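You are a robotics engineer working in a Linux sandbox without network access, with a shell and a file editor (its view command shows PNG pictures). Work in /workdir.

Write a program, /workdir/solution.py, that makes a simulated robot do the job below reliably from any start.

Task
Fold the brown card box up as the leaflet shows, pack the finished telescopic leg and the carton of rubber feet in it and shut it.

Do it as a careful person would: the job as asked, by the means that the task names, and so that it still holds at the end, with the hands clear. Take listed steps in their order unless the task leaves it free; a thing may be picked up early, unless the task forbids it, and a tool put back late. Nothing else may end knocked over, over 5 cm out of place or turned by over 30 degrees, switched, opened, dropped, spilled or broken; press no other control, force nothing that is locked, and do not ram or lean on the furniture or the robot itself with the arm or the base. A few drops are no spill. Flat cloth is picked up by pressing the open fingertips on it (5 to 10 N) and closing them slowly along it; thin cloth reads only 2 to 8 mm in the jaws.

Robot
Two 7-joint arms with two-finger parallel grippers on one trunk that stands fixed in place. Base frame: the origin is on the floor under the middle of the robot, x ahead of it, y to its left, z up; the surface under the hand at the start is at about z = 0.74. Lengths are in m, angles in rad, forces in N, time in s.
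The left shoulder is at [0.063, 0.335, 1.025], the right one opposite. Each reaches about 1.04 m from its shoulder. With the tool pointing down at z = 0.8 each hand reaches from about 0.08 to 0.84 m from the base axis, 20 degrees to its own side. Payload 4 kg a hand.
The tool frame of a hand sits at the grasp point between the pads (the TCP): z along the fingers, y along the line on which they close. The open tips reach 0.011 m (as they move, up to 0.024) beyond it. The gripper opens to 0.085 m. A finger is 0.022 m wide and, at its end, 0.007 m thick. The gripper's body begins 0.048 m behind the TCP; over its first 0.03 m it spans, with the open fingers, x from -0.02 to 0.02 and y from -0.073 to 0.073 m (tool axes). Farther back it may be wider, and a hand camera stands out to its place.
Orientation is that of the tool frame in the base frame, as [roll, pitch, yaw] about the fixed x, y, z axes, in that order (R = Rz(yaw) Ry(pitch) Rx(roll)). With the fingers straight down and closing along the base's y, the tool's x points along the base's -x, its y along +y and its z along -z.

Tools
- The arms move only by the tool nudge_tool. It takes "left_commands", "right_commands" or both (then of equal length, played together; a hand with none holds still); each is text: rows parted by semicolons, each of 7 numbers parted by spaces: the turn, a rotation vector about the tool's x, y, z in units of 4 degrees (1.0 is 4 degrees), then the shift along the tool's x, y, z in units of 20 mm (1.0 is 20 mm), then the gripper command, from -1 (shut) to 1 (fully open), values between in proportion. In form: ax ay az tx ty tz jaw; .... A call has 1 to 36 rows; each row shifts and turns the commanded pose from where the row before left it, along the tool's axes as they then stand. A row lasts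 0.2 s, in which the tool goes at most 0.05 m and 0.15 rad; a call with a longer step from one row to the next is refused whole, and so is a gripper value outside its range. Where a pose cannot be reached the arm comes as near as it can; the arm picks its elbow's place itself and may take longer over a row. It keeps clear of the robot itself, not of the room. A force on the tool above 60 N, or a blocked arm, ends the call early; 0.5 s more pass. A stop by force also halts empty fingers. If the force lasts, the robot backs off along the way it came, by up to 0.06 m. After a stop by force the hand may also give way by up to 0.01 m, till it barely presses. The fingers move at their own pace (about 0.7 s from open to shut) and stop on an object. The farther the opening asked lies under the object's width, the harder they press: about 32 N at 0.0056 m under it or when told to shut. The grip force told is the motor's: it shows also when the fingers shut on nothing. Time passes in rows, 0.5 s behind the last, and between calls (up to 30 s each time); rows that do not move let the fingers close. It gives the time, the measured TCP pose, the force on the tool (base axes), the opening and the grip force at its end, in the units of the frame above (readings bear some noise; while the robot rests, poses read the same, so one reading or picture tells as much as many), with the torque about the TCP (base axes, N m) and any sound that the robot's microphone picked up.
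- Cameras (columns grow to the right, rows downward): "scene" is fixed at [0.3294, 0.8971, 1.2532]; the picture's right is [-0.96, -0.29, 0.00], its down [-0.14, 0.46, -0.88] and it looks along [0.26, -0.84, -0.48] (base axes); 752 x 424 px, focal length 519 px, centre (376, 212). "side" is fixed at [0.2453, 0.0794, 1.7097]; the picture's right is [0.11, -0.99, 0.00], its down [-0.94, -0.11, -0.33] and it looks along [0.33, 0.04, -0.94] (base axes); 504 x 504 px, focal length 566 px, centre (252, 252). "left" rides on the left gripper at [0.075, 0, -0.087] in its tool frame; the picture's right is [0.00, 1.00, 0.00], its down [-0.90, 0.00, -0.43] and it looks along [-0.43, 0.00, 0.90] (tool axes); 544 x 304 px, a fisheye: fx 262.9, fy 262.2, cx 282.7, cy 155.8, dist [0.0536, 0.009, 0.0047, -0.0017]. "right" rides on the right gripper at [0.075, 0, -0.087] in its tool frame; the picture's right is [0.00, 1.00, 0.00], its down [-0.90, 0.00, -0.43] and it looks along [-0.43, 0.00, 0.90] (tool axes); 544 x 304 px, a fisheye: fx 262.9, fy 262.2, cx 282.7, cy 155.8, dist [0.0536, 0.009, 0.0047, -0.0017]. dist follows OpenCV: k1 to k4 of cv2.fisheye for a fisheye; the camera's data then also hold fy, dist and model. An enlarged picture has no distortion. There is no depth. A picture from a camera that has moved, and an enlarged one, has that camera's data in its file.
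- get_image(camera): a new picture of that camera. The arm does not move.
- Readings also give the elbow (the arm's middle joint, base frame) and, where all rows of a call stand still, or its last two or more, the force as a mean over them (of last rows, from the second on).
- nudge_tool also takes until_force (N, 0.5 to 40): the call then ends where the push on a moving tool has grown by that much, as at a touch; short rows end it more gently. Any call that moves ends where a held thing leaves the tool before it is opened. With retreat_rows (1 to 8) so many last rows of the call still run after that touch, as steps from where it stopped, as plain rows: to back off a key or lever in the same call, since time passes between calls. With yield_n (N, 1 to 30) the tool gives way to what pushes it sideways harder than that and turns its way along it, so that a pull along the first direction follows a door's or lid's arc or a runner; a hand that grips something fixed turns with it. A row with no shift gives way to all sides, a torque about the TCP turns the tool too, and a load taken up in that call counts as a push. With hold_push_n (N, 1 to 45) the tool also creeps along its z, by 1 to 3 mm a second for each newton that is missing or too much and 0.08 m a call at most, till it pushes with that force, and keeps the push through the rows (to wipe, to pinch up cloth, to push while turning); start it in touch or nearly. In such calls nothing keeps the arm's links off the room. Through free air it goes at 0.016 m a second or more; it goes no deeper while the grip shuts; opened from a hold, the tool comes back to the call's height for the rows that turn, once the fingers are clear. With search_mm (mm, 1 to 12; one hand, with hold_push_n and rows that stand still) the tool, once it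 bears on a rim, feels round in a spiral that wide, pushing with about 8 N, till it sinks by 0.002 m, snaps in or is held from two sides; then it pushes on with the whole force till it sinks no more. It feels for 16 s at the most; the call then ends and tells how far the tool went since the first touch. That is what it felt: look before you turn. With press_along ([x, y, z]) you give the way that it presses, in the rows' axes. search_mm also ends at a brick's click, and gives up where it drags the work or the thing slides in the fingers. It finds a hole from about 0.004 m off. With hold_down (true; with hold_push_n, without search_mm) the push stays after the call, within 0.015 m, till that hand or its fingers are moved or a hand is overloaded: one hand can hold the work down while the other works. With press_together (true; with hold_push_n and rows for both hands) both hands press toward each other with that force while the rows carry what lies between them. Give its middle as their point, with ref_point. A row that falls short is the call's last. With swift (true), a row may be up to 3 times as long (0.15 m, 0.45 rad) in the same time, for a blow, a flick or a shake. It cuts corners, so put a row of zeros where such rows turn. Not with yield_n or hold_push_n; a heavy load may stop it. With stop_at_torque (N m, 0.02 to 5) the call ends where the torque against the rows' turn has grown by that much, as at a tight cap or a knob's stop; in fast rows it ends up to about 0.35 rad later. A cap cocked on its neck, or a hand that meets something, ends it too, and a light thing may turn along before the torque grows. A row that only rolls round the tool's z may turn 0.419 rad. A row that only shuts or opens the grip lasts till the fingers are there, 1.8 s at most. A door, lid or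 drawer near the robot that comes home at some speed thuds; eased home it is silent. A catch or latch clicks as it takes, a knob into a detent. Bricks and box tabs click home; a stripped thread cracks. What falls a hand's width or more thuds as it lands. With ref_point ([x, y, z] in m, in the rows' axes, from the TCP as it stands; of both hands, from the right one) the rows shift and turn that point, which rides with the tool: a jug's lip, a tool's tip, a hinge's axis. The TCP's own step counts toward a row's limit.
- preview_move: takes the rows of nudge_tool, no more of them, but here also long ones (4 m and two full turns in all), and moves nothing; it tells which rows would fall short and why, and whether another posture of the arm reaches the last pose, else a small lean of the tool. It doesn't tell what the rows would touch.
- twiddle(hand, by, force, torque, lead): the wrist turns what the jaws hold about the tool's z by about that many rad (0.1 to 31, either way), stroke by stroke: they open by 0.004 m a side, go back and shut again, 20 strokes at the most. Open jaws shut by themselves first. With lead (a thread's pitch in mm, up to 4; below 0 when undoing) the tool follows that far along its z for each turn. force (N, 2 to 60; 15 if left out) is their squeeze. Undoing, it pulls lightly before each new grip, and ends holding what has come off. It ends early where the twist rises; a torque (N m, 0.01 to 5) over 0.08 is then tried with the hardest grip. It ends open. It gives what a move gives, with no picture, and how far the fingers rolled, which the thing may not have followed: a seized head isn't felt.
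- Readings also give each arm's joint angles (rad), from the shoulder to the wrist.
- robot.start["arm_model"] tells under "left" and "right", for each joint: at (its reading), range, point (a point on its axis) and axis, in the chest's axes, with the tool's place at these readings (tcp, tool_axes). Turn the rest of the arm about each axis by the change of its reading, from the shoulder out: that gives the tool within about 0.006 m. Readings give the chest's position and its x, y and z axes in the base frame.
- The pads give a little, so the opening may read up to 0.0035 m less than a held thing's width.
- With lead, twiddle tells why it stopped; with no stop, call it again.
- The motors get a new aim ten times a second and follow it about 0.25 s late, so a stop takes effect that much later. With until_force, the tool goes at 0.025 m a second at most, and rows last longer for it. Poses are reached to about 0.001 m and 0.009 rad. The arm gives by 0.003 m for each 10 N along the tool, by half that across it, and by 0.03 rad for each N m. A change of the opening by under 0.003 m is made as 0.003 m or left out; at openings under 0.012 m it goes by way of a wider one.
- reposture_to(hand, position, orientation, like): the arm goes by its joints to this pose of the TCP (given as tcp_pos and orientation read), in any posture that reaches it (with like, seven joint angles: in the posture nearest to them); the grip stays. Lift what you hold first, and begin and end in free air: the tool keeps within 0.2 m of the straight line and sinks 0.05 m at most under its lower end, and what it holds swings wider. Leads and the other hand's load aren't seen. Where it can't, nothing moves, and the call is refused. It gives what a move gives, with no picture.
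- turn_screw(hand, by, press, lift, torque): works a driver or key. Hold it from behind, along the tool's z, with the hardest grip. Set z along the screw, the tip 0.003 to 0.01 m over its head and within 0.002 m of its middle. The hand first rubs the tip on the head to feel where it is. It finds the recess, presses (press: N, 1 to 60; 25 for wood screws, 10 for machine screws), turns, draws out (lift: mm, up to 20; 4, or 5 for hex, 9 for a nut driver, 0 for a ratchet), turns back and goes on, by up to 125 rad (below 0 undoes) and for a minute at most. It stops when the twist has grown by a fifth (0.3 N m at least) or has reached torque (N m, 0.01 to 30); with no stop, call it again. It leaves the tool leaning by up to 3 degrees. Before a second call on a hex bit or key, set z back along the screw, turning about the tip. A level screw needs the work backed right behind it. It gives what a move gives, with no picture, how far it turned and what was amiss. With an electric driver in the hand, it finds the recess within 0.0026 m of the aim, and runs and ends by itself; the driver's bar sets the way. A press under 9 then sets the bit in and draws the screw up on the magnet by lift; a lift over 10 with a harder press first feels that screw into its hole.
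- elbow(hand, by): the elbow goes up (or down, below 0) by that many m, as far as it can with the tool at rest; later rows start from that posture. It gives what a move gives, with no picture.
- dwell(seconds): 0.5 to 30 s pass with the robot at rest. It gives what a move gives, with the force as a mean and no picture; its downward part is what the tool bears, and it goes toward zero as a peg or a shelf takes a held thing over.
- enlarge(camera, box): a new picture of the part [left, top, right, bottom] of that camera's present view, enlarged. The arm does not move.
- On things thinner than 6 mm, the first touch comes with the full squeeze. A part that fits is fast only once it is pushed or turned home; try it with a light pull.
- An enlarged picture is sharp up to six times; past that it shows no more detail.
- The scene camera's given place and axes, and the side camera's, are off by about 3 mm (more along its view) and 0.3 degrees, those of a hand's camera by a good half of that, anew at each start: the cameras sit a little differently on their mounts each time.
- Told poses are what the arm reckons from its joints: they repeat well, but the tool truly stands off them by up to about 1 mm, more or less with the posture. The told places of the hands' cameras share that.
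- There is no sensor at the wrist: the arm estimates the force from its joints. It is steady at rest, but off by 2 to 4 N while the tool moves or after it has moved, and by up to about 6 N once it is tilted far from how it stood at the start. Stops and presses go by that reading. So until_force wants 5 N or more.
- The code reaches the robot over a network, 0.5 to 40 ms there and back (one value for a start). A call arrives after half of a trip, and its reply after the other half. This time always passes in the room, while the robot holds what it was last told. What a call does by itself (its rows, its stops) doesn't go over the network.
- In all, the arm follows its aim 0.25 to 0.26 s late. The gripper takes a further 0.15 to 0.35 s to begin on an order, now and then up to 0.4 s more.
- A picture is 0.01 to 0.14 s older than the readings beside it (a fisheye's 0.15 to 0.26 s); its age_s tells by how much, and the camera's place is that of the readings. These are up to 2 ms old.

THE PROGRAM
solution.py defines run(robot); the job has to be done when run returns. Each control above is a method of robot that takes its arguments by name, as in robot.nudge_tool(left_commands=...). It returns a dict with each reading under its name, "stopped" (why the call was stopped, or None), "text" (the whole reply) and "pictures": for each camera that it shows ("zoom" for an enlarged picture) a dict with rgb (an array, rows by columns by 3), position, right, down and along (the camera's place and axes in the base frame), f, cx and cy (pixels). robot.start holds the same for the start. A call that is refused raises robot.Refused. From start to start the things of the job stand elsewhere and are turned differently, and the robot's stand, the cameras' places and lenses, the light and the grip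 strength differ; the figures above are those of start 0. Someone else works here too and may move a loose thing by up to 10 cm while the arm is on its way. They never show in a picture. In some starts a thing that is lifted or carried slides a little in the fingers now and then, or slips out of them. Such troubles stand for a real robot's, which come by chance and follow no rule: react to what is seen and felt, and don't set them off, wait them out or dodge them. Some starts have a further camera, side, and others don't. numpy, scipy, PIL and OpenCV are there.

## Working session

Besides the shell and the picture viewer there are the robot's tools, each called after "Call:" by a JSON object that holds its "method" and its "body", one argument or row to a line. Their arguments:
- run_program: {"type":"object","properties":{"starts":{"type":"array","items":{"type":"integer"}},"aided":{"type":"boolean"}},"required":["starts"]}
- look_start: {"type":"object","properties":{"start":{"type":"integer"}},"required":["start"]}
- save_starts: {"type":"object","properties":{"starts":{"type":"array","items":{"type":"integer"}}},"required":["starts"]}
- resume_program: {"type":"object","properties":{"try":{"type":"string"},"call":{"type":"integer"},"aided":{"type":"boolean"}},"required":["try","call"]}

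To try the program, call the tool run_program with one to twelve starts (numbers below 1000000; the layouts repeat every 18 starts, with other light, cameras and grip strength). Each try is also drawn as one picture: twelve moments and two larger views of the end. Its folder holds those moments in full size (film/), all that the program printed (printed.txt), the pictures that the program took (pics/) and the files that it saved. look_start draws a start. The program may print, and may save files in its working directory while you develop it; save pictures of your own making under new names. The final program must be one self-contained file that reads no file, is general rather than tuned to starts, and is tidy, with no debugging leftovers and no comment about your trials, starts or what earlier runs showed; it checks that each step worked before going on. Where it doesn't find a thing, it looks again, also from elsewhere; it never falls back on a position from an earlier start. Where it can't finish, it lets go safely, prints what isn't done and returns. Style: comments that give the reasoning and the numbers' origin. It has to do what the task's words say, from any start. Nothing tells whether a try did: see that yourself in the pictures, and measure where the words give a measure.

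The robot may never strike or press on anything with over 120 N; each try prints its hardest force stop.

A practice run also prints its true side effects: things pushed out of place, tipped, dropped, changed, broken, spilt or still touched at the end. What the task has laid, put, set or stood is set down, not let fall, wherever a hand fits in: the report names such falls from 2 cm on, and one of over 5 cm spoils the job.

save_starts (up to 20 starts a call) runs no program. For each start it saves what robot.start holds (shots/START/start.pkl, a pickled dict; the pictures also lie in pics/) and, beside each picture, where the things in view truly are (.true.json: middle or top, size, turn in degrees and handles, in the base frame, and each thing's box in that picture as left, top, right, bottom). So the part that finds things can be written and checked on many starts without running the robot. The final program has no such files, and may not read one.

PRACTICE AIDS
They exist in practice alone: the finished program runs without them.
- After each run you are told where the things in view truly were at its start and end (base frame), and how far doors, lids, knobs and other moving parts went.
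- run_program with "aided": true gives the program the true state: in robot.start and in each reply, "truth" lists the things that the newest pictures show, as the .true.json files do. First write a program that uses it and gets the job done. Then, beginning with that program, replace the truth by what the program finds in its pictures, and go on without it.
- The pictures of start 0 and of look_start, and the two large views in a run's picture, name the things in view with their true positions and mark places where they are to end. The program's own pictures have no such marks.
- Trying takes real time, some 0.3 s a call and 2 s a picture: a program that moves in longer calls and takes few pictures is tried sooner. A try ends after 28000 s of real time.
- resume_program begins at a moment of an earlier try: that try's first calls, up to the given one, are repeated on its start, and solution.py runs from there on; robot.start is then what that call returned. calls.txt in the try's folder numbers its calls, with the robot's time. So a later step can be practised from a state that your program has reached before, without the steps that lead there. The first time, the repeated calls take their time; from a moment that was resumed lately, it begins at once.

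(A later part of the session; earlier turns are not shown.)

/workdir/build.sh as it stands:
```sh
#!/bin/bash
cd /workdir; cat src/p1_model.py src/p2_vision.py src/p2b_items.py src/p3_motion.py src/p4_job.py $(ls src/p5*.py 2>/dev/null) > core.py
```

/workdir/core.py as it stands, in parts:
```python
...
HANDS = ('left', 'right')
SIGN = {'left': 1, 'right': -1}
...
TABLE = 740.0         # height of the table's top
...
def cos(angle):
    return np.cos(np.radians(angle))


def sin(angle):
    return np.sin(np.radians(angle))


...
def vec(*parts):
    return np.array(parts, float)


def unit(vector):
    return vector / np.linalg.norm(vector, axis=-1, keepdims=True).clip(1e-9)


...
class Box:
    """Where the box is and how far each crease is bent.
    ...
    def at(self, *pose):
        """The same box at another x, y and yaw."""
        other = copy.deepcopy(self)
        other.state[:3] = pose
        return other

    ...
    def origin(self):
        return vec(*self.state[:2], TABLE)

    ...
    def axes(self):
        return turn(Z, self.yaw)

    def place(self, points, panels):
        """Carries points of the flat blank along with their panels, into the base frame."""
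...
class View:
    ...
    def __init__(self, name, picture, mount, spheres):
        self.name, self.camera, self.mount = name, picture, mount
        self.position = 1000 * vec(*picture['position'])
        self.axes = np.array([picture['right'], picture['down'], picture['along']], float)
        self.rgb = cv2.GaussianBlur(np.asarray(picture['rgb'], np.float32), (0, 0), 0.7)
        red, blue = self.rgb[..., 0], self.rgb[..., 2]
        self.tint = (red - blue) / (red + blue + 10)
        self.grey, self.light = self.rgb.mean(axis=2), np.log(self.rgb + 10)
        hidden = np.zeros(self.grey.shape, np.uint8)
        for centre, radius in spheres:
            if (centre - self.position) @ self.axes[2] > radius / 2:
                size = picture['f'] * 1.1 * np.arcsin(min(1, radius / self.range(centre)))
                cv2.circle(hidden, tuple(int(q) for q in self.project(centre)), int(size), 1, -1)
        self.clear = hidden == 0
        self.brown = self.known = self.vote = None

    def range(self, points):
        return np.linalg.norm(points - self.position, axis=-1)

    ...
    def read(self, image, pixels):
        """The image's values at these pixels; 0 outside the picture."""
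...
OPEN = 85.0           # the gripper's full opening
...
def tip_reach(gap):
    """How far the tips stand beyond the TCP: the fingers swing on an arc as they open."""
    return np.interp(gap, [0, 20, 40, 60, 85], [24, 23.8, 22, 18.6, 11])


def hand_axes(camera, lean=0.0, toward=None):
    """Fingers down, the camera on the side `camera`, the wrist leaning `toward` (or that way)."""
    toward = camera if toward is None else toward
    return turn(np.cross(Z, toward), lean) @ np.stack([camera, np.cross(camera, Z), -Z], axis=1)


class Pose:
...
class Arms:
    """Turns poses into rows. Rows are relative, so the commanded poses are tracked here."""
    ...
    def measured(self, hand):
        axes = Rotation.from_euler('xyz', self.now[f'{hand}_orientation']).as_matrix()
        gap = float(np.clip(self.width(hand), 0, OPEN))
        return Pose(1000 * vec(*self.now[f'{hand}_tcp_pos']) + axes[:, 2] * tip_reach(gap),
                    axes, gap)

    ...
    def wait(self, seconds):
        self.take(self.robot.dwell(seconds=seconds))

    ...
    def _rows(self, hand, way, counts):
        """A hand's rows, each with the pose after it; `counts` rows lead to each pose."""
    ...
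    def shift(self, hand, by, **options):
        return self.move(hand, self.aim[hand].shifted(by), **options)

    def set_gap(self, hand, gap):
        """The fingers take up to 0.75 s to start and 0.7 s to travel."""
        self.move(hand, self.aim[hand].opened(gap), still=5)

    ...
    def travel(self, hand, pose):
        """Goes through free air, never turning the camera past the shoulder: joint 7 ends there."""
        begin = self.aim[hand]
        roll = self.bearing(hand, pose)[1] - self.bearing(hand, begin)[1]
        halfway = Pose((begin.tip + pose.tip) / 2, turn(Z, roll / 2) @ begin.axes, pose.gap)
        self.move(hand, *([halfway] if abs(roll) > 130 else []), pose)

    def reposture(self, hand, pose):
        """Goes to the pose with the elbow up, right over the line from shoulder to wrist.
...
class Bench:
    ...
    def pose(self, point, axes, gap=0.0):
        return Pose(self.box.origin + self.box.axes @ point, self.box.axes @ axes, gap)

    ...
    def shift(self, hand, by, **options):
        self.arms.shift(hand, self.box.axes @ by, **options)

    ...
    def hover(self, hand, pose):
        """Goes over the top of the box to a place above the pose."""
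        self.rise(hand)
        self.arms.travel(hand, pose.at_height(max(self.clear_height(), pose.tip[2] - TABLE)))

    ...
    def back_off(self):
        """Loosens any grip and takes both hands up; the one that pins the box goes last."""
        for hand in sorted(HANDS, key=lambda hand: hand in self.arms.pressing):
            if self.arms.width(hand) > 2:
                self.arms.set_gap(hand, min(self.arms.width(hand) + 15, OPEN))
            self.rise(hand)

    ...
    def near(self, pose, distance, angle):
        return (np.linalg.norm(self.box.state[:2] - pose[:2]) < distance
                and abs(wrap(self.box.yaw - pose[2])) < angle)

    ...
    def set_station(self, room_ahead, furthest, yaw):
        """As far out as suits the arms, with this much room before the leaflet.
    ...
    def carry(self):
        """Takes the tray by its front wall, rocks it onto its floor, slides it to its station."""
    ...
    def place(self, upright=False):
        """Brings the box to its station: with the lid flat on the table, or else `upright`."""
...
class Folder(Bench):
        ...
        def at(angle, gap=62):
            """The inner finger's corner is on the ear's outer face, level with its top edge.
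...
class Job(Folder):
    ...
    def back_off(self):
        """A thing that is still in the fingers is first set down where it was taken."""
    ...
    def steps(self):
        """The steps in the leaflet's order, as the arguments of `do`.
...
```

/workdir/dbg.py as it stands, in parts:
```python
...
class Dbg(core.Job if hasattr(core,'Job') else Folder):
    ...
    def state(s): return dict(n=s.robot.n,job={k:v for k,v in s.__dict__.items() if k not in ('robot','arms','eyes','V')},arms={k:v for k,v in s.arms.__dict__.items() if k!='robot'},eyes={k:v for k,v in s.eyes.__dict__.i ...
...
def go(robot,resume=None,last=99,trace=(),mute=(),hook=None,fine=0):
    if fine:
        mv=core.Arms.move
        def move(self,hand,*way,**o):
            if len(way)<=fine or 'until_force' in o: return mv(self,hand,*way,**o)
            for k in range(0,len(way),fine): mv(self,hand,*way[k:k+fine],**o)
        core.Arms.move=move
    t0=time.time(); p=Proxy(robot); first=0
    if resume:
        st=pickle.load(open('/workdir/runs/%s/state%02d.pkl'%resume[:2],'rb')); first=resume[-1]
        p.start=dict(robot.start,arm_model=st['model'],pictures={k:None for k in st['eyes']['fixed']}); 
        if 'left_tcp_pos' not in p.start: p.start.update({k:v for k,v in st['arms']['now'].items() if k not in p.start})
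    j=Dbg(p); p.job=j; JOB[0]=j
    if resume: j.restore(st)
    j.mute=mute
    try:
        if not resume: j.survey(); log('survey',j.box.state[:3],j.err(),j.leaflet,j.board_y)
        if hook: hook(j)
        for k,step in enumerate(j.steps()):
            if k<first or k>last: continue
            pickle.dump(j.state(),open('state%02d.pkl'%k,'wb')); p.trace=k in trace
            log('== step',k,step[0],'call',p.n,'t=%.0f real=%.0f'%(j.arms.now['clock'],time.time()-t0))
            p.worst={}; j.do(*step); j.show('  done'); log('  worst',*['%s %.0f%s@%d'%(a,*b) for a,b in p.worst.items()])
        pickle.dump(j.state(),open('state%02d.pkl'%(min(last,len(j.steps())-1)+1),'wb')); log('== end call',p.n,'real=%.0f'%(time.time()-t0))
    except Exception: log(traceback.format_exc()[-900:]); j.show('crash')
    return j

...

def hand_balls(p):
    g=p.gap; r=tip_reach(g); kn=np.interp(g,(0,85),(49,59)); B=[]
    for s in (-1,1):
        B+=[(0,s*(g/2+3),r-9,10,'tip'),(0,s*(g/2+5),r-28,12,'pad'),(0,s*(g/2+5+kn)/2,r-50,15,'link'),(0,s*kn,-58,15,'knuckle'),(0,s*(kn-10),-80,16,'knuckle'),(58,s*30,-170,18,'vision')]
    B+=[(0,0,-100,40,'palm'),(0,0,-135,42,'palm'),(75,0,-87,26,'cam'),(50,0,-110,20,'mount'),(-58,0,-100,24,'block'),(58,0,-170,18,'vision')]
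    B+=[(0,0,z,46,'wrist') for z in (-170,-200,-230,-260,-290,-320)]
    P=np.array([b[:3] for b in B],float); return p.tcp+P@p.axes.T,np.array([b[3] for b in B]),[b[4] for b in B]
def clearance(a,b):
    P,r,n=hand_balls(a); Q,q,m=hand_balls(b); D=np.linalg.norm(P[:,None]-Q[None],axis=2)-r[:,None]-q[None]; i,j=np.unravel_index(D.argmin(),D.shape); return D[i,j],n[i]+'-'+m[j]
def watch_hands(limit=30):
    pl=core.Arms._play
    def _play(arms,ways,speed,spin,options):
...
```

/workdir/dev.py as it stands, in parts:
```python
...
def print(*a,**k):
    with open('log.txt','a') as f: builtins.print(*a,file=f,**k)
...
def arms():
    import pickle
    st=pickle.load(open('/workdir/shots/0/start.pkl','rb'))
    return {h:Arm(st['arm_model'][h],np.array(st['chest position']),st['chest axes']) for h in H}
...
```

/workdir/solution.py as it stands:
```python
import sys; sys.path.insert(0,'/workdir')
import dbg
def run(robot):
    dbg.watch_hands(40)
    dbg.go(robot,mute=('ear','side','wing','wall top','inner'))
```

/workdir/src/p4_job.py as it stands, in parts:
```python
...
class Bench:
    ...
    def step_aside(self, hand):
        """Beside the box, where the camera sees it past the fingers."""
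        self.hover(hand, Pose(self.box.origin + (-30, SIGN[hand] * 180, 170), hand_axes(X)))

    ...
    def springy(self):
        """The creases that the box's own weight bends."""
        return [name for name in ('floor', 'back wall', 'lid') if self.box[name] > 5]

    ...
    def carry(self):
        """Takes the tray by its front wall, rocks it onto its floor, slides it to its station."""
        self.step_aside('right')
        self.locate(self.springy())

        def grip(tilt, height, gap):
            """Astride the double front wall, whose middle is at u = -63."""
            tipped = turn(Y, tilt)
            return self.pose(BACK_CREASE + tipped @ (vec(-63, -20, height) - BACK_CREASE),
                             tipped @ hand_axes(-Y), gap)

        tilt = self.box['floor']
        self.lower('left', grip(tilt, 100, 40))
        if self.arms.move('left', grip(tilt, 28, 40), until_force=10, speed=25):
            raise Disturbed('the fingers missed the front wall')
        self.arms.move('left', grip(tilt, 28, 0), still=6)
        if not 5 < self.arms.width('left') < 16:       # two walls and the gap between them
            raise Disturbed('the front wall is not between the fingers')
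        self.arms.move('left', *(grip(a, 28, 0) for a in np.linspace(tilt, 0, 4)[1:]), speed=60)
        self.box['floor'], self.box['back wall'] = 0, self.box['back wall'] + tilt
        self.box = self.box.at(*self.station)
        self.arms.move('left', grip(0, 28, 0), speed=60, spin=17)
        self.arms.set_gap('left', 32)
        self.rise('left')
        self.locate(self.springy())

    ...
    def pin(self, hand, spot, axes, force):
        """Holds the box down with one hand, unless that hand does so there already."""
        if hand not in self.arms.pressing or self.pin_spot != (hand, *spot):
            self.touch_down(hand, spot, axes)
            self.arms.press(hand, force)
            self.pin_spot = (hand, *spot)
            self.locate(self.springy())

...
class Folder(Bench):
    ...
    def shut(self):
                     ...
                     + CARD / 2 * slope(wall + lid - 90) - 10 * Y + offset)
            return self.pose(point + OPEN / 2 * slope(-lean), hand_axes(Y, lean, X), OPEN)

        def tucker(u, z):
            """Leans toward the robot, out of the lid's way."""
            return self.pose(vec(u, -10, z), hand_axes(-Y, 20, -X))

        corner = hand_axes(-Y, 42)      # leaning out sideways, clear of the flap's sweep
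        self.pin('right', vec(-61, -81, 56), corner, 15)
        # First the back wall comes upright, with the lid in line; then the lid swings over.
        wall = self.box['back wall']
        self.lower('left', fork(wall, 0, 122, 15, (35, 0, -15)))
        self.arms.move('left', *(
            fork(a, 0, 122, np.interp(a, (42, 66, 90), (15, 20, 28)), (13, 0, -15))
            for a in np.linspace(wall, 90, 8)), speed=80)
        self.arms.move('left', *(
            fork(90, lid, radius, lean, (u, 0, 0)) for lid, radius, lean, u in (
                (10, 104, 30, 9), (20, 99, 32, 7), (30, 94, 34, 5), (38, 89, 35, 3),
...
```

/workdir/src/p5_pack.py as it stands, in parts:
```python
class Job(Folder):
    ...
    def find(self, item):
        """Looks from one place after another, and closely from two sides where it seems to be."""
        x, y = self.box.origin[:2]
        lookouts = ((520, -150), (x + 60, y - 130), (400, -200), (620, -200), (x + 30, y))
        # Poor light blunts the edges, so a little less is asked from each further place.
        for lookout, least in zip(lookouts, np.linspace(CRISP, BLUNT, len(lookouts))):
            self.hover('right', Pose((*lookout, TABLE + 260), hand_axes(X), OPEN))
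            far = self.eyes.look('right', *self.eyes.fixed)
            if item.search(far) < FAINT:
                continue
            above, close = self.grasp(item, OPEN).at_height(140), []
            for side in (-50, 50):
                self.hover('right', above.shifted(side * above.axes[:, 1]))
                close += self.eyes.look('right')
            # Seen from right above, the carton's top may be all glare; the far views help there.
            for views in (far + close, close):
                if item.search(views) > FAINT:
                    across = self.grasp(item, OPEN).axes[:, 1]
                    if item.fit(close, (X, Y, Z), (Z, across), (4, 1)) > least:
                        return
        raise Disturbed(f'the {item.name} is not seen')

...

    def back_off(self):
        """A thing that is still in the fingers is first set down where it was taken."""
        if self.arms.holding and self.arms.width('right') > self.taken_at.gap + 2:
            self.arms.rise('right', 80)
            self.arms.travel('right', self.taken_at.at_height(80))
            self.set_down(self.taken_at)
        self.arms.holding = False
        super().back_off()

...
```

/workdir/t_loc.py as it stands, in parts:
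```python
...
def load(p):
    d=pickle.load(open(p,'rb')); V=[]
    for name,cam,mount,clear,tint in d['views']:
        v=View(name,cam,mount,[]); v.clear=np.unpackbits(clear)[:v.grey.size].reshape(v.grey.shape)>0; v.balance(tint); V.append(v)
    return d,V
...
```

```bash
cd /workdir && cp core.py solution.py && for s in 113 0 7; do echo == $s; grep -E "NEAR|PRINT|STOP|== step" runs/078_start$s/log.txt | awk '/== step/{h=$0;next}{if(h){print h;h=""};print}' | cut -c1-150; done
```

```text
== 113
== step 0 right side up call 14 t=40 real=29
  NEAR 57 -0 block-block at 100/100 right side>bend
  NEAR 59 0 block-block at 1/50 right side>bend
== step 1 left side up call 64 t=130 real=95
  NEAR 92 -1 block-block at 100/100 left side>bend
  NEAR 94 -1 block-block at 1/50 left side>bend
== step 5 right front ear in call 156 t=288 real=210
  STOP 162 stopped in row 1 (right hand): the held thing left the tool; the commanded pose is now the measured one
== step 6 front wall up and locked call 173 t=316 real=230
  NEAR 201 25 block-block at 110/110 right lock_front>front_wall>pry
  NEAR 203 26 block-block at 1/30 right lock_front>front_wall>pry
  NEAR 204 39 block-block at 1/10 right lock_front>front_wall>pry
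  NEAR 226 33 block-link at 10/10 right lock_front>roll_over>squeeze
  NEAR 227 26 block-link at 10/10 right lock_front>roll_over>squeeze
  NEAR 228 17 block-knuckle at 10/10 right lock_front>roll_over>squeeze
  NEAR 229 14 block-knuckle at 10/10 right lock_front>roll_over>squeeze
  NEAR 230 6 block-knuckle at 10/10 right lock_front>roll_over>squeeze
  NEAR 231 0 block-knuckle at 10/10 right lock_front>roll_over>squeeze
  NEAR 232 -1 block-knuckle at 9/10 right lock_front>roll_over>squeeze
  NEAR 233 -1 block-knuckle at 10/10 right lock_front>roll_over>squeeze
  NEAR 234 1 block-knuckle at 1/10 right lock_front>roll_over>squeeze
  NEAR 235 5 block-knuckle at 1/10 right lock_front>roll_over>squeeze
  NEAR 236 7 block-knuckle at 1/30 right lock_front>roll_over>squeeze
  STOP 236 stopped in row 3 (right hand): the held thing left the tool; the commanded pose is now the measured one
  NEAR 237 10 block-knuckle at 1/20 right lock_front>roll_over>squeeze
  NEAR 238 14 block-knuckle at 1/30 right lock_front>roll_over>squeeze
  NEAR 239 21 block-knuckle at 1/30 right lock_front>roll_over>squeeze
  STOP 239 stopped in row 4 (right hand): the held thing left the tool; the commanded pose is now the measured one
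  NEAR 240 19 block-knuckle at 1/10 right lock_front>roll_over>squeeze
  NEAR 241 28 block-knuckle at 1/30 right lock_front>roll_over>squeeze
  NEAR 242 32 block-knuckle at 1/30 right lock_front>roll_over>squeeze
  NEAR 244 24 block-knuckle at 10/10 right lock_front>roll_over>squeeze
  NEAR 245 21 block-knuckle at 1/60 right lock_front>roll_over>squeeze
  NEAR 246 5 block-knuckle at 6/10 right lock_front>roll_over>rise>rise
  NEAR 251 17 block-knuckle at 1/10 right lock_front>seat_tabs>hover>travel
  NEAR 252 19 block-knuckle at 1/10 right lock_front>seat_tabs>lower>hover>travel
  NEAR 253 10 block-knuckle at 10/10 right lock_front>seat_tabs>lower
  NEAR 254 9 block-knuckle at 4/10 right lock_front>seat_tabs>feel
  NEAR 255 12 block-knuckle at 1/30 right lock_front>seat_tabs
  NEAR 256 12 block-knuckle at 3/10 right lock_front>seat_tabs>rise>rise
== step 7 back wall up call 260 t=442 real=336
  NEAR 261 12 block-knuckle at 10/10 left place>back_off>back_off>rise>rise
  NEAR 262 12 block-knuckle at 2/10 left place>back_off>back_off>rise>rise
== step 8 right wing in call 299 t=509 real=390
  NEAR 319 -4 block-block at 100/100 right wing>bend
  NEAR 321 -3 block-block at 1/50 right wing>bend
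== step 9 left wing in call 326 t=565 real=437
  NEAR 354 -6 block-block at 100/100 left wing>bend
  NEAR 356 -5 block-block at 1/50 left wing>bend
== step 10 flap in call 361 t=632 real=492
  NEAR 367 29 block-block at 10/10 left flap>bend>pry>feel_edge>feel
  NEAR 368 27 block-block at 10/10 left flap>bend>pry
  NEAR 369 22 block-block at 90/90 left flap>bend>pry
  NEAR 371 23 block-block at 1/10 left flap>bend
  NEAR 372 36 block-block at 1/10 left flap>bend>pry>feel_edge>lower>hover>rise>rise
  NEAR 377 29 block-block at 10/10 left flap>bend>pry>feel_edge>feel
  NEAR 378 26 block-block at 10/10 left flap>bend>pry
  NEAR 379 17 block-block at 130/130 left flap>bend>pry
  NEAR 380 15 block-block at 100/100 left flap>bend
  NEAR 382 15 block-block at 4/50 left flap>bend
  NEAR 383 25 block-block at 1/10 left flap>bend>rise>rise
== step 11 leg and carton packed call 387 t=685 real=538
  NEAR 389 25 block-block at 9/10 right place>back_off>back_off>rise>rise
  NEAR 398 15 vision-knuckle at 17/30 left place>carry
  NEAR 399 5 vision-knuckle at 6/10 left place>carry
  NEAR 400 23 wrist-knuckle at 1/60 left place>carry>set_gap
  NEAR 401 -6 vision-vision at 10/10 left place>carry>rise>rise
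  NEAR 405 -6 vision-vision at 1/10 left pack>hover>rise>rise
  NEAR 406 31 vision-vision at 1/10 left pack>hover>travel
== step 12 lid shut call 474 t=802 real=621
  NEAR 493 29 pad-link at 40/60 right shut
  NEAR 494 21 knuckle-knuckle at 10/10 left+right shut
  NEAR 495 16 knuckle-knuckle at 10/10 left+right shut
  NEAR 496 12 knuckle-knuckle at 10/10 left+right shut
  NEAR 497 15 knuckle-knuckle at 1/10 right shut
  STOP 497 stopped in row 2 (left hand): the held thing left the tool; the commanded pose is now the measured one
  NEAR 499 30 knuckle-link at 30/30 left shut
  NEAR 501 30 knuckle-link at 1/10 left shut
  NEAR 502 31 knuckle-knuckle at 5/10 left shut
  NEAR 503 38 knuckle-knuckle at 10/10 right shut>step_aside>hover>rise>rise
  NEAR 504 39 knuckle-knuckle at 1/10 right shut>step_aside>hover>travel
== 0
== step 0 right side up call 14 t=29 real=23
  NEAR 77 -1 block-block at 100/100 right side>bend
  NEAR 79 0 block-block at 1/50 right side>bend
== step 1 left side up call 84 t=141 real=101
  NEAR 112 -2 block-block at 100/100 left side>bend
  NEAR 114 -1 block-block at 1/50 left side>bend
== step 6 front wall up and locked call 192 t=326 real=233
  NEAR 220 26 block-block at 110/110 right lock_front>front_wall>pry
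  NEAR 222 26 block-block at 1/30 right lock_front>front_wall>pry
  NEAR 223 39 block-block at 1/10 right lock_front>front_wall>pry
  NEAR 246 34 block-link at 10/10 right lock_front>roll_over>squeeze
  NEAR 247 27 block-link at 10/10 right lock_front>roll_over>squeeze
  NEAR 248 18 block-knuckle at 10/10 right lock_front>roll_over>squeeze
  NEAR 249 14 block-knuckle at 10/10 right lock_front>roll_over>squeeze
  NEAR 250 7 block-knuckle at 10/10 right lock_front>roll_over>squeeze
  NEAR 251 1 block-knuckle at 10/10 right lock_front>roll_over>squeeze
  NEAR 252 -0 block-knuckle at 9/10 right lock_front>roll_over>squeeze
  NEAR 253 0 block-knuckle at 10/10 right lock_front>roll_over>squeeze
  NEAR 254 2 block-knuckle at 1/10 right lock_front>roll_over>squeeze
  NEAR 255 6 block-knuckle at 1/10 right lock_front>roll_over>squeeze
  NEAR 256 8 block-knuckle at 1/30 right lock_front>roll_over>squeeze
  NEAR 257 14 block-knuckle at 1/30 right lock_front>roll_over>squeeze
  NEAR 258 22 block-knuckle at 1/30 right lock_front>roll_over>squeeze
  NEAR 259 29 block-knuckle at 1/30 right lock_front>roll_over>squeeze
  NEAR 260 32 block-knuckle at 1/30 right lock_front>roll_over>squeeze
  NEAR 262 25 block-knuckle at 10/10 right lock_front>roll_over>squeeze
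  NEAR 263 22 block-knuckle at 1/60 right lock_front>roll_over>squeeze
  NEAR 264 5 block-knuckle at 6/10 right lock_front>roll_over>rise>rise
  NEAR 269 17 block-knuckle at 10/10 right lock_front>seat_tabs>hover>travel
  NEAR 270 17 block-knuckle at 1/10 right lock_front>seat_tabs>lower>hover>travel
  NEAR 271 7 block-knuckle at 10/10 right lock_front>seat_tabs>lower
  NEAR 272 7 block-knuckle at 4/10 right lock_front>seat_tabs>feel
  NEAR 273 8 block-knuckle at 1/30 right lock_front>seat_tabs
  NEAR 274 8 block-knuckle at 3/10 right lock_front>seat_tabs>rise>rise
== step 7 back wall up call 278 t=448 real=333
  NEAR 279 8 block-knuckle at 10/10 left place>back_off>back_off>rise>rise
  NEAR 280 7 block-knuckle at 2/10 left place>back_off>back_off>rise>rise
  NEAR 281 37 block-knuckle at 1/10 left place>slide>hover>travel
== step 8 right wing in call 316 t=514 real=384
  NEAR 336 -3 block-block at 100/100 right wing>bend
  NEAR 338 -2 block-block at 1/50 right wing>bend
== step 9 left wing in call 343 t=568 real=428
  NEAR 372 -5 block-block at 100/100 left wing>bend
  NEAR 374 -4 block-block at 1/50 left wing>bend
== step 10 flap in call 379 t=634 real=481
  NEAR 385 31 block-block at 10/10 left flap>bend>pry>feel_edge>feel
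  NEAR 386 29 block-block at 10/10 left flap>bend>pry
  NEAR 387 25 block-block at 90/90 left flap>bend>pry
  NEAR 389 26 block-block at 1/10 left flap>bend
  NEAR 390 38 block-block at 1/10 left flap>bend>pry>feel_edge>lower>hover>rise>rise
  NEAR 395 31 block-block at 10/10 left flap>bend>pry>feel_edge>feel
  NEAR 396 27 block-block at 10/10 left flap>bend>pry
  NEAR 397 19 block-block at 130/130 left flap>bend>pry
  NEAR 398 17 block-block at 100/100 left flap>bend
  NEAR 400 17 block-block at 5/50 left flap>bend
  NEAR 401 26 block-block at 1/10 left flap>bend>rise>rise
== step 11 leg and carton packed call 405 t=686 real=525
  NEAR 407 27 block-block at 9/10 right place>back_off>back_off>rise>rise
  NEAR 417 15 vision-knuckle at 18/30 left place>carry
  NEAR 418 3 vision-knuckle at 8/10 left place>carry
  NEAR 419 9 vision-knuckle at 1/60 left place>carry>set_gap
  NEAR 420 -4 vision-knuckle at 2/10 left place>carry>rise>rise
  NEAR 424 4 vision-wrist at 1/10 left pack>hover>rise>rise
  NEAR 425 35 vision-vision at 1/10 left pack>hover>travel
== step 12 lid shut call 494 t=801 real=603
  NEAR 512 27 pad-link at 40/60 right shut
  NEAR 513 21 knuckle-knuckle at 10/10 left+right shut
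  NEAR 514 16 knuckle-knuckle at 10/10 left+right shut
  NEAR 515 12 knuckle-knuckle at 10/10 left+right shut
  NEAR 516 15 knuckle-knuckle at 1/10 right shut
  STOP 516 stopped in row 2 (left hand): the held thing left the tool; the commanded pose is now the measured one
  NEAR 518 30 knuckle-link at 30/30 left shut
  NEAR 520 30 knuckle-link at 1/10 left shut
  NEAR 521 31 knuckle-knuckle at 5/10 left shut
  NEAR 522 38 knuckle-knuckle at 10/10 right shut>step_aside>hover>rise>rise
  NEAR 523 39 knuckle-knuckle at 1/10 right shut>step_aside>hover>travel
== 7
== step 0 right side up call 14 t=40 real=26
  NEAR 78 -2 block-block at 100/100 right side>bend
  NEAR 80 -1 block-block at 1/50 right side>bend
== step 1 left side up call 85 t=150 real=102
  NEAR 113 -1 block-block at 100/100 left side>bend
  NEAR 115 -1 block-block at 1/50 left side>bend
== step 2 left front ear in call 120 t=206 real=141
  NEAR 125 39 knuckle-block at 10/10 left ear>squeeze
  NEAR 126 39 knuckle-block at 10/10 left ear>squeeze
  NEAR 127 39 knuckle-block at 1/10 left ear>squeeze
  NEAR 130 38 knuckle-block at 1/50 left ear>squeeze
== step 6 front wall up and locked call 193 t=332 real=227
  NEAR 221 25 block-block at 110/110 right lock_front>front_wall>pry
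  NEAR 223 25 block-block at 1/30 right lock_front>front_wall>pry
  NEAR 224 38 block-block at 1/10 right lock_front>front_wall>pry
  NEAR 246 33 block-link at 10/10 right lock_front>roll_over>squeeze
  NEAR 247 26 block-link at 10/10 right lock_front>roll_over>squeeze
  NEAR 248 18 block-knuckle at 10/10 right lock_front>roll_over>squeeze
  NEAR 249 14 block-knuckle at 10/10 right lock_front>roll_over>squeeze
  NEAR 250 7 block-knuckle at 10/10 right lock_front>roll_over>squeeze
  NEAR 251 1 block-knuckle at 10/10 right lock_front>roll_over>squeeze
  NEAR 252 -1 block-knuckle at 9/10 right lock_front>roll_over>squeeze
  NEAR 253 -0 block-knuckle at 10/10 right lock_front>roll_over>squeeze
  STOP 253 stopped in row 1 (right hand): the held thing left the tool; the commanded pose is now the measured one
  NEAR 254 -2 block-knuckle at 1/10 right lock_front>roll_over>squeeze
  NEAR 255 2 block-knuckle at 1/10 right lock_front>roll_over>squeeze
  NEAR 256 6 block-knuckle at 1/10 right lock_front>roll_over>squeeze
  NEAR 257 8 block-knuckle at 1/30 right lock_front>roll_over>squeeze
  NEAR 258 14 block-knuckle at 1/30 right lock_front>roll_over>squeeze
  NEAR 259 22 block-knuckle at 1/30 right lock_front>roll_over>squeeze
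  NEAR 260 29 block-knuckle at 1/30 right lock_front>roll_over>squeeze
  NEAR 261 32 block-knuckle at 1/30 right lock_front>roll_over>squeeze
  NEAR 263 24 block-knuckle at 10/10 right lock_front>roll_over>squeeze
  NEAR 264 22 block-knuckle at 1/60 right lock_front>roll_over>squeeze
  NEAR 265 5 block-knuckle at 6/10 right lock_front>roll_over>rise>rise
  NEAR 270 17 block-knuckle at 10/10 right lock_front>seat_tabs>hover>travel
  NEAR 271 17 block-knuckle at 1/10 right lock_front>seat_tabs>lower>hover>travel
  NEAR 272 8 block-knuckle at 10/10 right lock_front>seat_tabs>lower
  NEAR 273 7 block-knuckle at 4/10 right lock_front>seat_tabs>feel
  NEAR 274 6 block-knuckle at 1/30 right lock_front>seat_tabs
  NEAR 275 6 block-knuckle at 3/10 right lock_front>seat_tabs>rise>rise
== step 7 back wall up call 279 t=453 real=324
  NEAR 280 6 block-knuckle at 10/10 left place>back_off>back_off>rise>rise
  NEAR 281 7 block-knuckle at 2/10 left place>back_off>back_off>rise>rise
  NEAR 282 37 block-knuckle at 1/10 left place>slide>hover>travel
== step 8 right wing in call 317 t=515 real=370
  NEAR 337 -4 block-block at 100/100 right wing>bend
  NEAR 339 -4 block-block at 1/50 right wing>bend
== step 9 left wing in call 344 t=567 real=411
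  NEAR 373 -5 block-block at 100/100 left wing>bend
  NEAR 375 -4 block-block at 1/50 left wing>bend
== step 10 flap in call 380 t=633 real=462
  NEAR 386 31 block-block at 10/10 left flap>bend>pry>feel_edge>feel
  NEAR 387 28 block-block at 10/10 left flap>bend>pry
  NEAR 388 24 block-block at 90/90 left flap>bend>pry
  NEAR 390 25 block-block at 1/10 left flap>bend
  NEAR 391 37 block-block at 1/10 left flap>bend>pry>feel_edge>lower>hover>rise>rise
  NEAR 396 30 block-block at 10/10 left flap>bend>pry>feel_edge>feel
  NEAR 397 27 block-block at 10/10 left flap>bend>pry
  NEAR 398 19 block-block at 130/130 left flap>bend>pry
  NEAR 399 17 block-block at 100/100 left flap>bend
  NEAR 401 17 block-block at 6/50 left flap>bend
  NEAR 402 26 block-block at 1/10 left flap>bend>rise>rise
== step 11 leg and carton packed call 406 t=685 real=503
  NEAR 408 27 block-block at 9/10 right place>back_off>back_off>rise>rise
  NEAR 417 17 vision-knuckle at 18/30 left place>carry
  NEAR 418 7 vision-knuckle at 6/10 left place>carry
  NEAR 419 27 wrist-knuckle at 1/60 left place>carry>set_gap
  NEAR 420 -4 vision-vision at 10/10 left place>carry>rise>rise
  NEAR 424 -4 vision-vision at 1/10 left pack>hover>rise>rise
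  NEAR 425 35 vision-vision at 1/10 left pack>hover>travel
== step 12 lid shut call 493 t=798 real=582
  NEAR 512 27 pad-link at 40/60 right shut
  NEAR 513 21 knuckle-knuckle at 10/10 left+right shut
  NEAR 514 16 knuckle-knuckle at 10/10 left+right shut
  NEAR 515 12 knuckle-knuckle at 10/10 left+right shut
  NEAR 516 15 knuckle-knuckle at 1/10 right shut
  NEAR 517 30 knuckle-link at 30/30 left shut
  NEAR 519 30 knuckle-link at 1/10 left shut
  NEAR 520 31 knuckle-knuckle at 5/10 left shut
  NEAR 521 38 knuckle-knuckle at 10/10 right shut>step_aside>hover>rise>rise
  NEAR 522 39 knuckle-knuckle at 1/10 right shut>step_aside>hover>travel
```

```bash
cd /workdir && cat > solution.py <<'EOF'
import sys; sys.path.insert(0,'/workdir')
import dbg, numpy as np, pickle
from core import *
from PIL import Image
def run(robot):
    A=Arms(robot)
    for hand,y in (('left',300),('right',-120)):
        A.set_gap(hand,0); A.reposture(hand,Pose((450,y,TABLE+230),hand_axes(SIGN[hand]*Y)))
    cam=robot.start['pictures']['scene']; C=np.array(cam['position'])*1000
    tip=vec(450,380,TABLE+130); to=unit((C-tip)*[1,1,0]); out=[]
    for name,side,gap in (('side',np.cross(Z,-to),0),('back',-to,0),('back55',-to,55)):
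        A.travel('left',Pose(tip,hand_axes(side),gap)); A.wait(1.5)
        p=robot.get_image(camera='scene')['pictures']['scene']; out.append((name,p,A.measured('left').tcp,A.measured('left').axes))
    pickle.dump(out,open('geo.pkl','wb'))
EOF
```

```text
(no output)
```

Call:
{"method": "run_program", "body": {
  "starts": [0],
  "aided": true
}}

```text
start 0: the program ran to its end; ended at 36 s after 13 calls; force stops 0; side effects: none; picture: runs/079_start0/film.png
truly, at the start (base frame, m): brown card box middle [0.522, 0.211, 0.741], turned -55.0 degrees; finished telescopic leg middle [0.57, -0.09, 0.76], turned -58.0 degrees; brown card box inside top [0.523, 0.212, 0.743], turned -55.0 degrees; carton of rubber feet middle [0.516, -0.119, 0.76], turned -58.0 degrees; order board middle [0.546, -0.112, 0.752], turned -148.0 degrees; brown card box left back ear middle [0.526, 0.365, 0.741], turned to 0.0 degrees (shut 90.0, open 0.0); brown card box left side middle [0.45, 0.311, 0.741], turned to -0.0 degrees (shut 90.0, open 0.0); brown card box left lid wing middle [0.608, 0.408, 0.741], turned to 0.0 degrees (shut 90.0, open 0.0); brown card box back wall middle [0.598, 0.265, 0.741], turned to -0.0 degrees (shut 90.0, open 0.0); brown card box right front ear middle [0.517, 0.057, 0.741], turned to -0.0 degrees (shut 90.0, open 0.0); brown card box lid middle [0.67, 0.315, 0.741], turned to -0.0 degrees (shut 90.0, open 0.0); brown card box left front ear middle [0.375, 0.258, 0.741], turned to -0.0 degrees (shut 90.0, open 0.0); brown card box front wall middle [0.445, 0.157, 0.741], turned to -0.0 degrees (shut 90.0, open 0.0); brown card box right side middle [0.593, 0.11, 0.741], turned to -0.0 degrees (shut 90.0, open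 0.0); brown card box lid flap middle [0.738, 0.363, 0.741], turned to 0.0 degrees (shut 90.0, open 0.0); brown card box wall top middle [0.421, 0.14, 0.741], turned to -0.0 degrees (shut 90.0, open 0.0)
truly, at the end (base frame, m): brown card box middle [0.522, 0.211, 0.741], turned -55.0 degrees; finished telescopic leg middle [0.57, -0.09, 0.76], turned -58.0 degrees; brown card box inside top [0.523, 0.212, 0.743], turned -55.0 degrees; carton of rubber feet middle [0.516, -0.119, 0.76], turned -58.0 degrees; brown card box left side middle [0.45, 0.311, 0.741], turned to -0.0 degrees (shut 90.0, open 0.0); brown card box left back ear middle [0.526, 0.365, 0.741], turned to 0.0 degrees (shut 90.0, open 0.0); brown card box left front ear middle [0.375, 0.258, 0.741], turned to -0.0 degrees (shut 90.0, open 0.0); brown card box left lid wing middle [0.608, 0.408, 0.741], turned to 0.0 degrees (shut 90.0, open 0.0); brown card box back wall middle [0.598, 0.265, 0.741], turned to -0.0 degrees (shut 90.0, open 0.0); brown card box front wall middle [0.445, 0.157, 0.741], turned to -0.0 degrees (shut 90.0, open 0.0); order board middle [0.546, -0.112, 0.752], turned -148.0 degrees; brown card box lid middle [0.67, 0.315, 0.741], turned to -0.0 degrees (shut 90.0, open 0.0); brown card box wall top middle [0.421, 0.14, 0.741], turned to -0.0 degrees (shut 90.0, open 0.0); brown card box inner wall middle [0.397, 0.123, 0.741], turned to 0.0 degrees (shut 90.0, open 0.0); brown card box right front ear middle [0.517, 0.057, 0.741], turned to -0.0 degrees (shut 90.0, open 0.0); brown card box lid flap middle [0.738, 0.363, 0.741], turned to 0.0 degrees (shut 90.0, open 0.0)
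truly, parts that move: brown card box left back ear turns from 90 (shut) to 0 (open) degrees: 0 at the start, 0 to 0 on the way, 0 at the end; brown card box left side turns from 90 (shut) to 0 (open) degrees: -0 at the start, -0 to -0 on the way, -0 at the end; brown card box left lid wing turns from 90 (shut) to 0 (open) degrees: 0 at the start, 0 to 0 on the way, 0 at the end; brown card box back wall turns from 90 (shut) to 0 (open) degrees: -0 at the start, -0 to -0 on the way, -0 at the end; brown card box right front ear turns from 90 (shut) to 0 (open) degrees: -0 at the start, -0 to -0 on the way, -0 at the end; brown card box lid turns from 90 (shut) to 0 (open) degrees: -0 at the start, -0 to -0 on the way, -0 at the end; brown card box left front ear turns from 90 (shut) to 0 (open) degrees: -0 at the start, -0 to -0 on the way, -0 at the end; brown card box front wall turns from 90 (shut) to 0 (open) degrees: -0 at the start, -0 to -0 on the way, -0 at the end
```

```bash
cd /workdir && cp core.py solution.py && python - <<'EOF'
import pickle,numpy as np,cv2
O=pickle.load(open('runs/079_start0/geo.pkl','rb')); T=[]
for name,p,tcp,ax in O:
    C=np.array(p['position'])*1000; R=np.array([p['right'],p['down'],p['along']])
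    # rectify onto the tool plane facing the camera
    h=ax[:,0] if name=='side' else ax[:,1]
    a,b=np.meshgrid(np.arange(-110,110,0.5),np.arange(-240,40,0.5))
    P=tcp+a[...,None]*h+b[...,None]*ax[:,2]; Q=(P-C)@R.T
    u=(p['cx']+p['f']*Q[...,0]/Q[...,2]).astype('f4'); v=(p['cy']+p['f']*Q[...,1]/Q[...,2]).astype('f4')
    im=cv2.remap(np.ascontiguousarray(p['rgb']),u,v,cv2.INTER_CUBIC); im=(255*(im/255.)**0.6).astype('u1')
    for x in range(-100,101,20):
        cv2.line(im,((x+110)*2,0),((x+110)*2,559),(255,0,0) if x==0 else (255,160,160),1); cv2.putText(im,str(x),((x+110)*2-10,552),0,0.35,(0,0,255))
    for z in range(-240,40,20):
        cv2.line(im,(0,(z+240)*2),(439,(z+240)*2),(255,0,0) if z==0 else (160,160,255),1); cv2.putText(im,str(z),(0,(z+240)*2),0,0.35,(0,0,255))
    T.append(im)
cv2.imwrite('v1.png',np.hstack(T)[...,::-1])
EOF
```

```text
(no output)
```

View /workdir/v1.png

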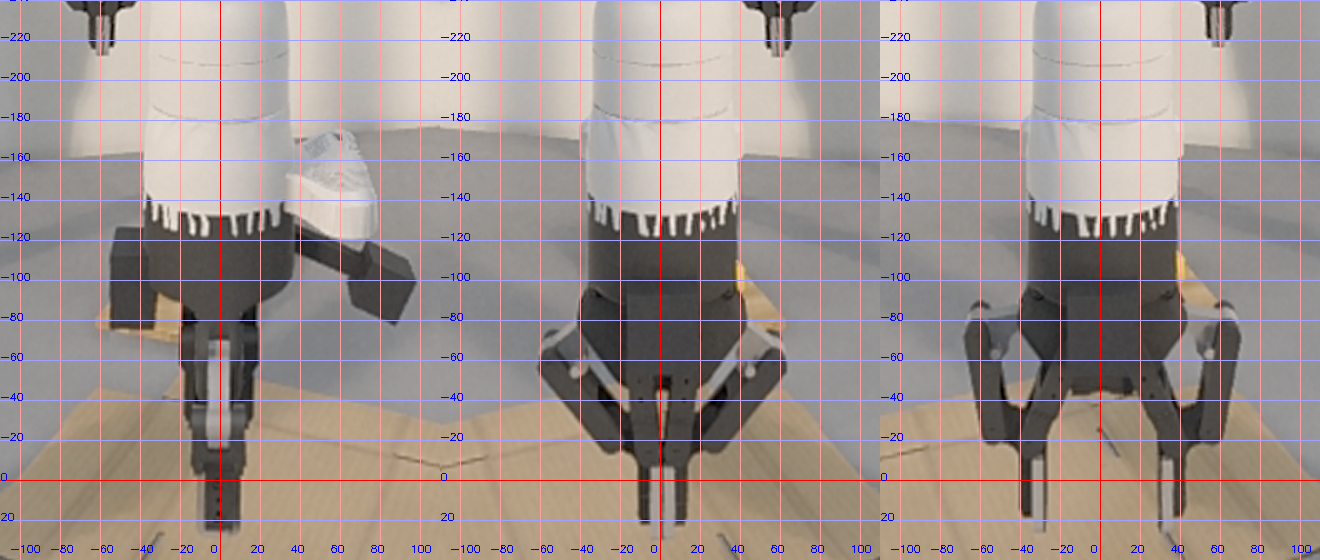

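```bash
cd /workdir
python - <<'EOF'
s=open('dbg.py').read(); a=s.index('def hand_balls'); b=s.index('def clearance')
s=s[:a]+'''def hand_balls(p):
    g=p.gap; r=tip_reach(g); kn=np.interp(g,(0,55,85),(53,60,64)); zk=np.interp(g,(0,55,85),(-60,-80,-85)); B=[]
    for s in (-1,1):
        B+=[(0,s*(g/2+3),r-9,10,'tip'),(0,s*(g/2+4),r-25,12,'pad')]
        B+=[(0,s*(g/2+16+t*(kn-g/2-16)),r-42+t*(zk-r+42),11,'knuckle' if t==1 else 'link') for t in (0,.33,.66,1)]
        B+=[(0,s*24,-70,21,'palm'),(58,s*28,-140,20,'vision'),(55,s*28,-158,18,'vision'),(82,s*9,-102,17,'cam'),(80,s*9,-90,14,'cam')]
        B+=[(-48,s*14,z,9,'block') for z in (-86,-101,-116)]
    B+=[(58,0,-145,20,'vision'),(-48,0,-101,8,'block'),(52,0,-115,12,'mount')]
    B+=[(0,0,z,39,'wrist') for z in range(-110,-330,-20)]
    P=np.array([b[:3] for b in B],float); return p.tcp+P@p.axes.T,np.array([b[3] for b in B]),[b[4] for b in B]
'''+s[b:]
open('dbg.py','w').write(s)
EOF
cat > t_clear.py <<'EOF'
"""offline sweep: least hand-hand clearance for each place in the code, over random box poses"""
import sys,traceback,copy,numpy as np,core,dbg,collections
from core import *
from multiprocessing import Pool
core.print=lambda *a:None
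W={}
class FA(Arms):
    def __init__(s): s.pressing=set(); s.holding=False; s.heard='click click'; s.aim={h:Pose((480,y,TABLE+230),hand_axes(X)) for h,y in (('left',260),('right',-80))}; s.ctx=''
    def measured(s,h): return s.aim[h]
    def width(s,h): return max(s.aim[h].gap,0) if s.aim[h].gap>1 or not s.wall else 10
    wall=False
    def wait(s,t): pass
    def shoulder(s,h): return vec(63,SIGN[h]*335,1025)
    def feel(s,h,by,**k): s.shift(h,by*0.42); return True
    def _play(s,ways,speed,spin,options):
        n=[6 if len(next(iter(ways.values())))<3 else 2]
        rows={h:[p for _,p in s._rows(h,w,n*len(w))] for h,w in ways.items()}; n=len(next(iter(rows.values())))
        L=[rows.get(h,[s.aim[h]]*n) for h in HANDS]; c=min(dbg.clearance(a,b) for a,b in zip(*L))
        f=sys._getframe(); st=[]
        while f:
            if f.f_code.co_filename.endswith('core.py') and f.f_code.co_name not in ('move','move_both','do','<lambda>','shift'): st.append(f.f_code.co_name)
            f=f.f_back
        s.wall='carry' in st; k='>'.join(st[::-1])+':'+'+'.join(ways); W[k]=min(W.get(k,(999,)),(round(c[0]),c[1],s.ctx))
        s.aim.update({h:w[-1] for h,w in ways.items()}); return '',0
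class J(Job):
    def __init__(s):
        s.arms=FA(); s.box=Box(); s.pin_spot=None; s.effort=0; s.leaflet=np.array([0,rng.uniform(690,800)]); s.board_y=rng.uniform(-90,25)
    def locate(s,*a,**k): return []
    def check(s,*a): return True
    def pack(s):
        x,y=s.box.origin[:2]; s.hover('left',Pose((x-10,y+250,TABLE+200),hand_axes(Y)))
        s.hover('right',Pose((520,-150,TABLE+260),hand_axes(X),OPEN))
        s.hover('right',s.pose(vec(-9,0,170),hand_axes(s.box.axes.T@s.box.axes@X),76)); return True
    def lost(s):
        s.back_off()
        for hand in HANDS: s.hover(hand,Pose((s.box.origin[0]+30,190+SIGN[hand]*170,TABLE+200),hand_axes(SIGN[hand]*Y)))
def one(seed):
    global rng; rng=np.random.default_rng(seed); W.clear(); j=J()
    j.box=j.box.at(rng.uniform(380,560),rng.uniform(130,260),rng.uniform(-30,70))
    bad=rng.integers(0,16)
    for k,(name,attempt,station,opt) in enumerate(j.steps()):
        j.set_station(*station); j.arms.ctx='%d/%d'%(seed,k)
        if k==bad or (k==11 and seed%3==0):
            j.lost(); a=rng.uniform(0,360); d=rng.uniform(0,100); j.box=j.box.at(*(j.box.state[:3]+(d*cos(a),d*sin(a),rng.uniform(-25,25)))); j.arms.ctx+=' moved %s'%j.box.state[:3].round()
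        if not (j.arms.pressing and j.near(j.station,25,10)): j.place(station[2]!=0)
        j.arms.heard='click click'; attempt()
    return dict(W)
if __name__=='__main__':
    R={}
    with Pool() as p:
        for w in p.imap_unordered(one,range(int(sys.argv[1]))):
            for k,v in w.items(): R[k]=min(R.get(k,(999,)),v)
    for k,v in sorted(R.items(),key=lambda kv:kv[1]):
        if v[0]<int(sys.argv[2]): print(*v,k)
EOF
nproc; time python t_clear.py 200 30 2>&1 | tail -50
```

```text
2
real	1m16.889s
user	2m31.088s
sys	0m0.086s
```

```bash
cd /workdir && cat log.txt | cut -c1-200; rm -f log.txt; sed -i 's/^core.print=lambda \*a:None/core.print=lambda *a:None; del print/' t_clear.py
```

```text
PRINT -51 wrist-vision 180/11 moved [360. 282.  18.] place>carry>rise>rise:left
PRINT -48 wrist-vision 180/11 moved [360. 282.  18.] place>carry:left
PRINT -48 wrist-vision 180/11 moved [360. 282.  18.] place>carry>set_gap:left
PRINT -25 vision-vision 96/11 moved [409. 272. -16.] hover>travel:left
PRINT -19 cam-knuckle 37/12 moved [436. 189.  24.] place>carry>lower:left
PRINT -18 cam-block 154/12 moved [344. 176.  60.] shut>pin>touch_down>lower>hover>travel:right
PRINT -5 vision-vision 13/12 moved [430. 205.  61.] place>carry>lower>hover>travel:left
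PRINT 2 cam-block 13/12 moved [430. 205.  61.] shut>pin>touch_down>lower:right
PRINT 7 block-knuckle 0/6 lock_front>roll_over>squeeze:right
PRINT 15 link-knuckle 0/12 shut:left+right
PRINT 21 link-knuckle 0/12 shut:right
PRINT 22 block-knuckle 0/6 lock_front>roll_over>rise>rise:right
PRINT 23 block-knuckle 0/6 lock_front>seat_tabs:right
PRINT 24 block-knuckle 0/6 lock_front>seat_tabs>rise>rise:right
PRINT 28 block-knuckle 0/6 lock_front>seat_tabs>lower:right
PRINT 28 knuckle-knuckle 0/12 shut:left
```

```bash
cd /workdir && python - <<'EOF'
def sub(f,a,b):
    s=open(f).read(); assert s.count(a)==1,(f,a,s.count(a)); open(f,'w').write(s.replace(a,b))
sub('src/p4_job.py','''    def back_off(self):
        """Loosens any grip''','''    def stand_back(self, hand):
        """Leaves the other hand free to work anywhere over the box, here or at its station.

        The tray reaches 115 mm from its middle, and two hands need 135 mm between them.
        """
        s = SIGN[hand]
        y = s * (max(s * self.box.origin[1], s * self.station[1]) + 250)
        self.hover(hand, Pose((self.box.origin[0] - 10, y, TABLE + 200), hand_axes(s * Y)))

    def back_off(self):
        """Loosens any grip''')
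sub('src/p4_job.py','''        self.step_aside('right')
        self.locate(self.springy())
''','''        self.step_aside('right')
        self.locate(self.springy())
        self.stand_back('right')
''')
sub('src/p4_job.py','''        self.pin('right', vec(-61, -81, 56), corner, 15)
''','''        self.stand_back('left')
        self.pin('right', vec(-61, -81, 56), corner, 15)
''')
sub('src/p5_pack.py','''                x, y = self.box.origin[:2]
                self.hover('left', Pose((x - 10, y + 250, TABLE + 200), hand_axes(Y)))
''','''                self.stand_back('left')
''')
sub('t_clear.py',"x,y=s.box.origin[:2]; s.hover('left',Pose((x-10,y+250,TABLE+200),hand_axes(Y)))","s.stand_back('left')")
EOF
./build.sh; time python t_clear.py 900 45 2>&1 | tail -50
```

```text
7 block-knuckle 0/6 lock_front>roll_over>squeeze:right
10 block-vision 585/12 hover>travel:left
15 link-knuckle 0/12 shut:left+right
21 link-knuckle 0/12 shut:right
22 block-knuckle 0/6 lock_front>roll_over>rise>rise:right
23 block-knuckle 0/6 lock_front>seat_tabs:right
24 block-knuckle 0/6 lock_front>seat_tabs>rise>rise:right
28 block-knuckle 0/6 lock_front>seat_tabs>lower:right
28 knuckle-knuckle 0/12 shut:left
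30 knuckle-block 0/10 moved [338. 145.   2.] flap>bend:left
31 block-block 540/8 moved [281. 225.  25.] place>slide>hover>travel:right
31 block-block 540/8 moved [281. 225.  25.] place>slide>touch_down>lower>hover>travel:left
31 block-block 540/8 moved [281. 225.  25.] place>slide>touch_down:right
31 block-block 540/8 moved [281. 225.  25.] place>slide:left+right
32 block-block 540/8 moved [281. 225.  25.] place>slide>touch_down>lower:right
33 block-knuckle 0/7 place>back_off>back_off>rise>rise:left
33 block-knuckle 12/7 back_off>back_off>rise>rise:left
35 block-block 540/8 moved [281. 225.  25.] place>slide>touch_down>lower:left
36 block-knuckle 0/6 lock_front>seat_tabs>hover>travel:right
36 block-knuckle 0/6 lock_front>seat_tabs>lower>hover>travel:right
37 block-block 0/10 moved [338. 145.   2.] flap>bend>pry:left
37 block-block 870/10 moved [259. 222. -18.] flap>hover>travel:left
37 link-knuckle 0/12 shut>step_aside>hover>rise>rise:right
38 block-block 0/6 lock_front>front_wall>pry:right
39 block-block 0/8 wing>bend:right
39 block-block 0/9 wing>bend:left
42 block-block 0/0 side>bend:right
42 block-block 0/1 side>bend:left
43 knuckle-knuckle 0/11 back_off>back_off>rise>rise:right
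43 knuckle-knuckle 1/11 place>back_off>back_off>rise>rise:right
43 link-knuckle 0/12 shut>step_aside>hover>travel:right
44 knuckle-block 0/2 ear>squeeze:left
real	5m24.921s
user	10m42.942s
sys	0m0.344s
```

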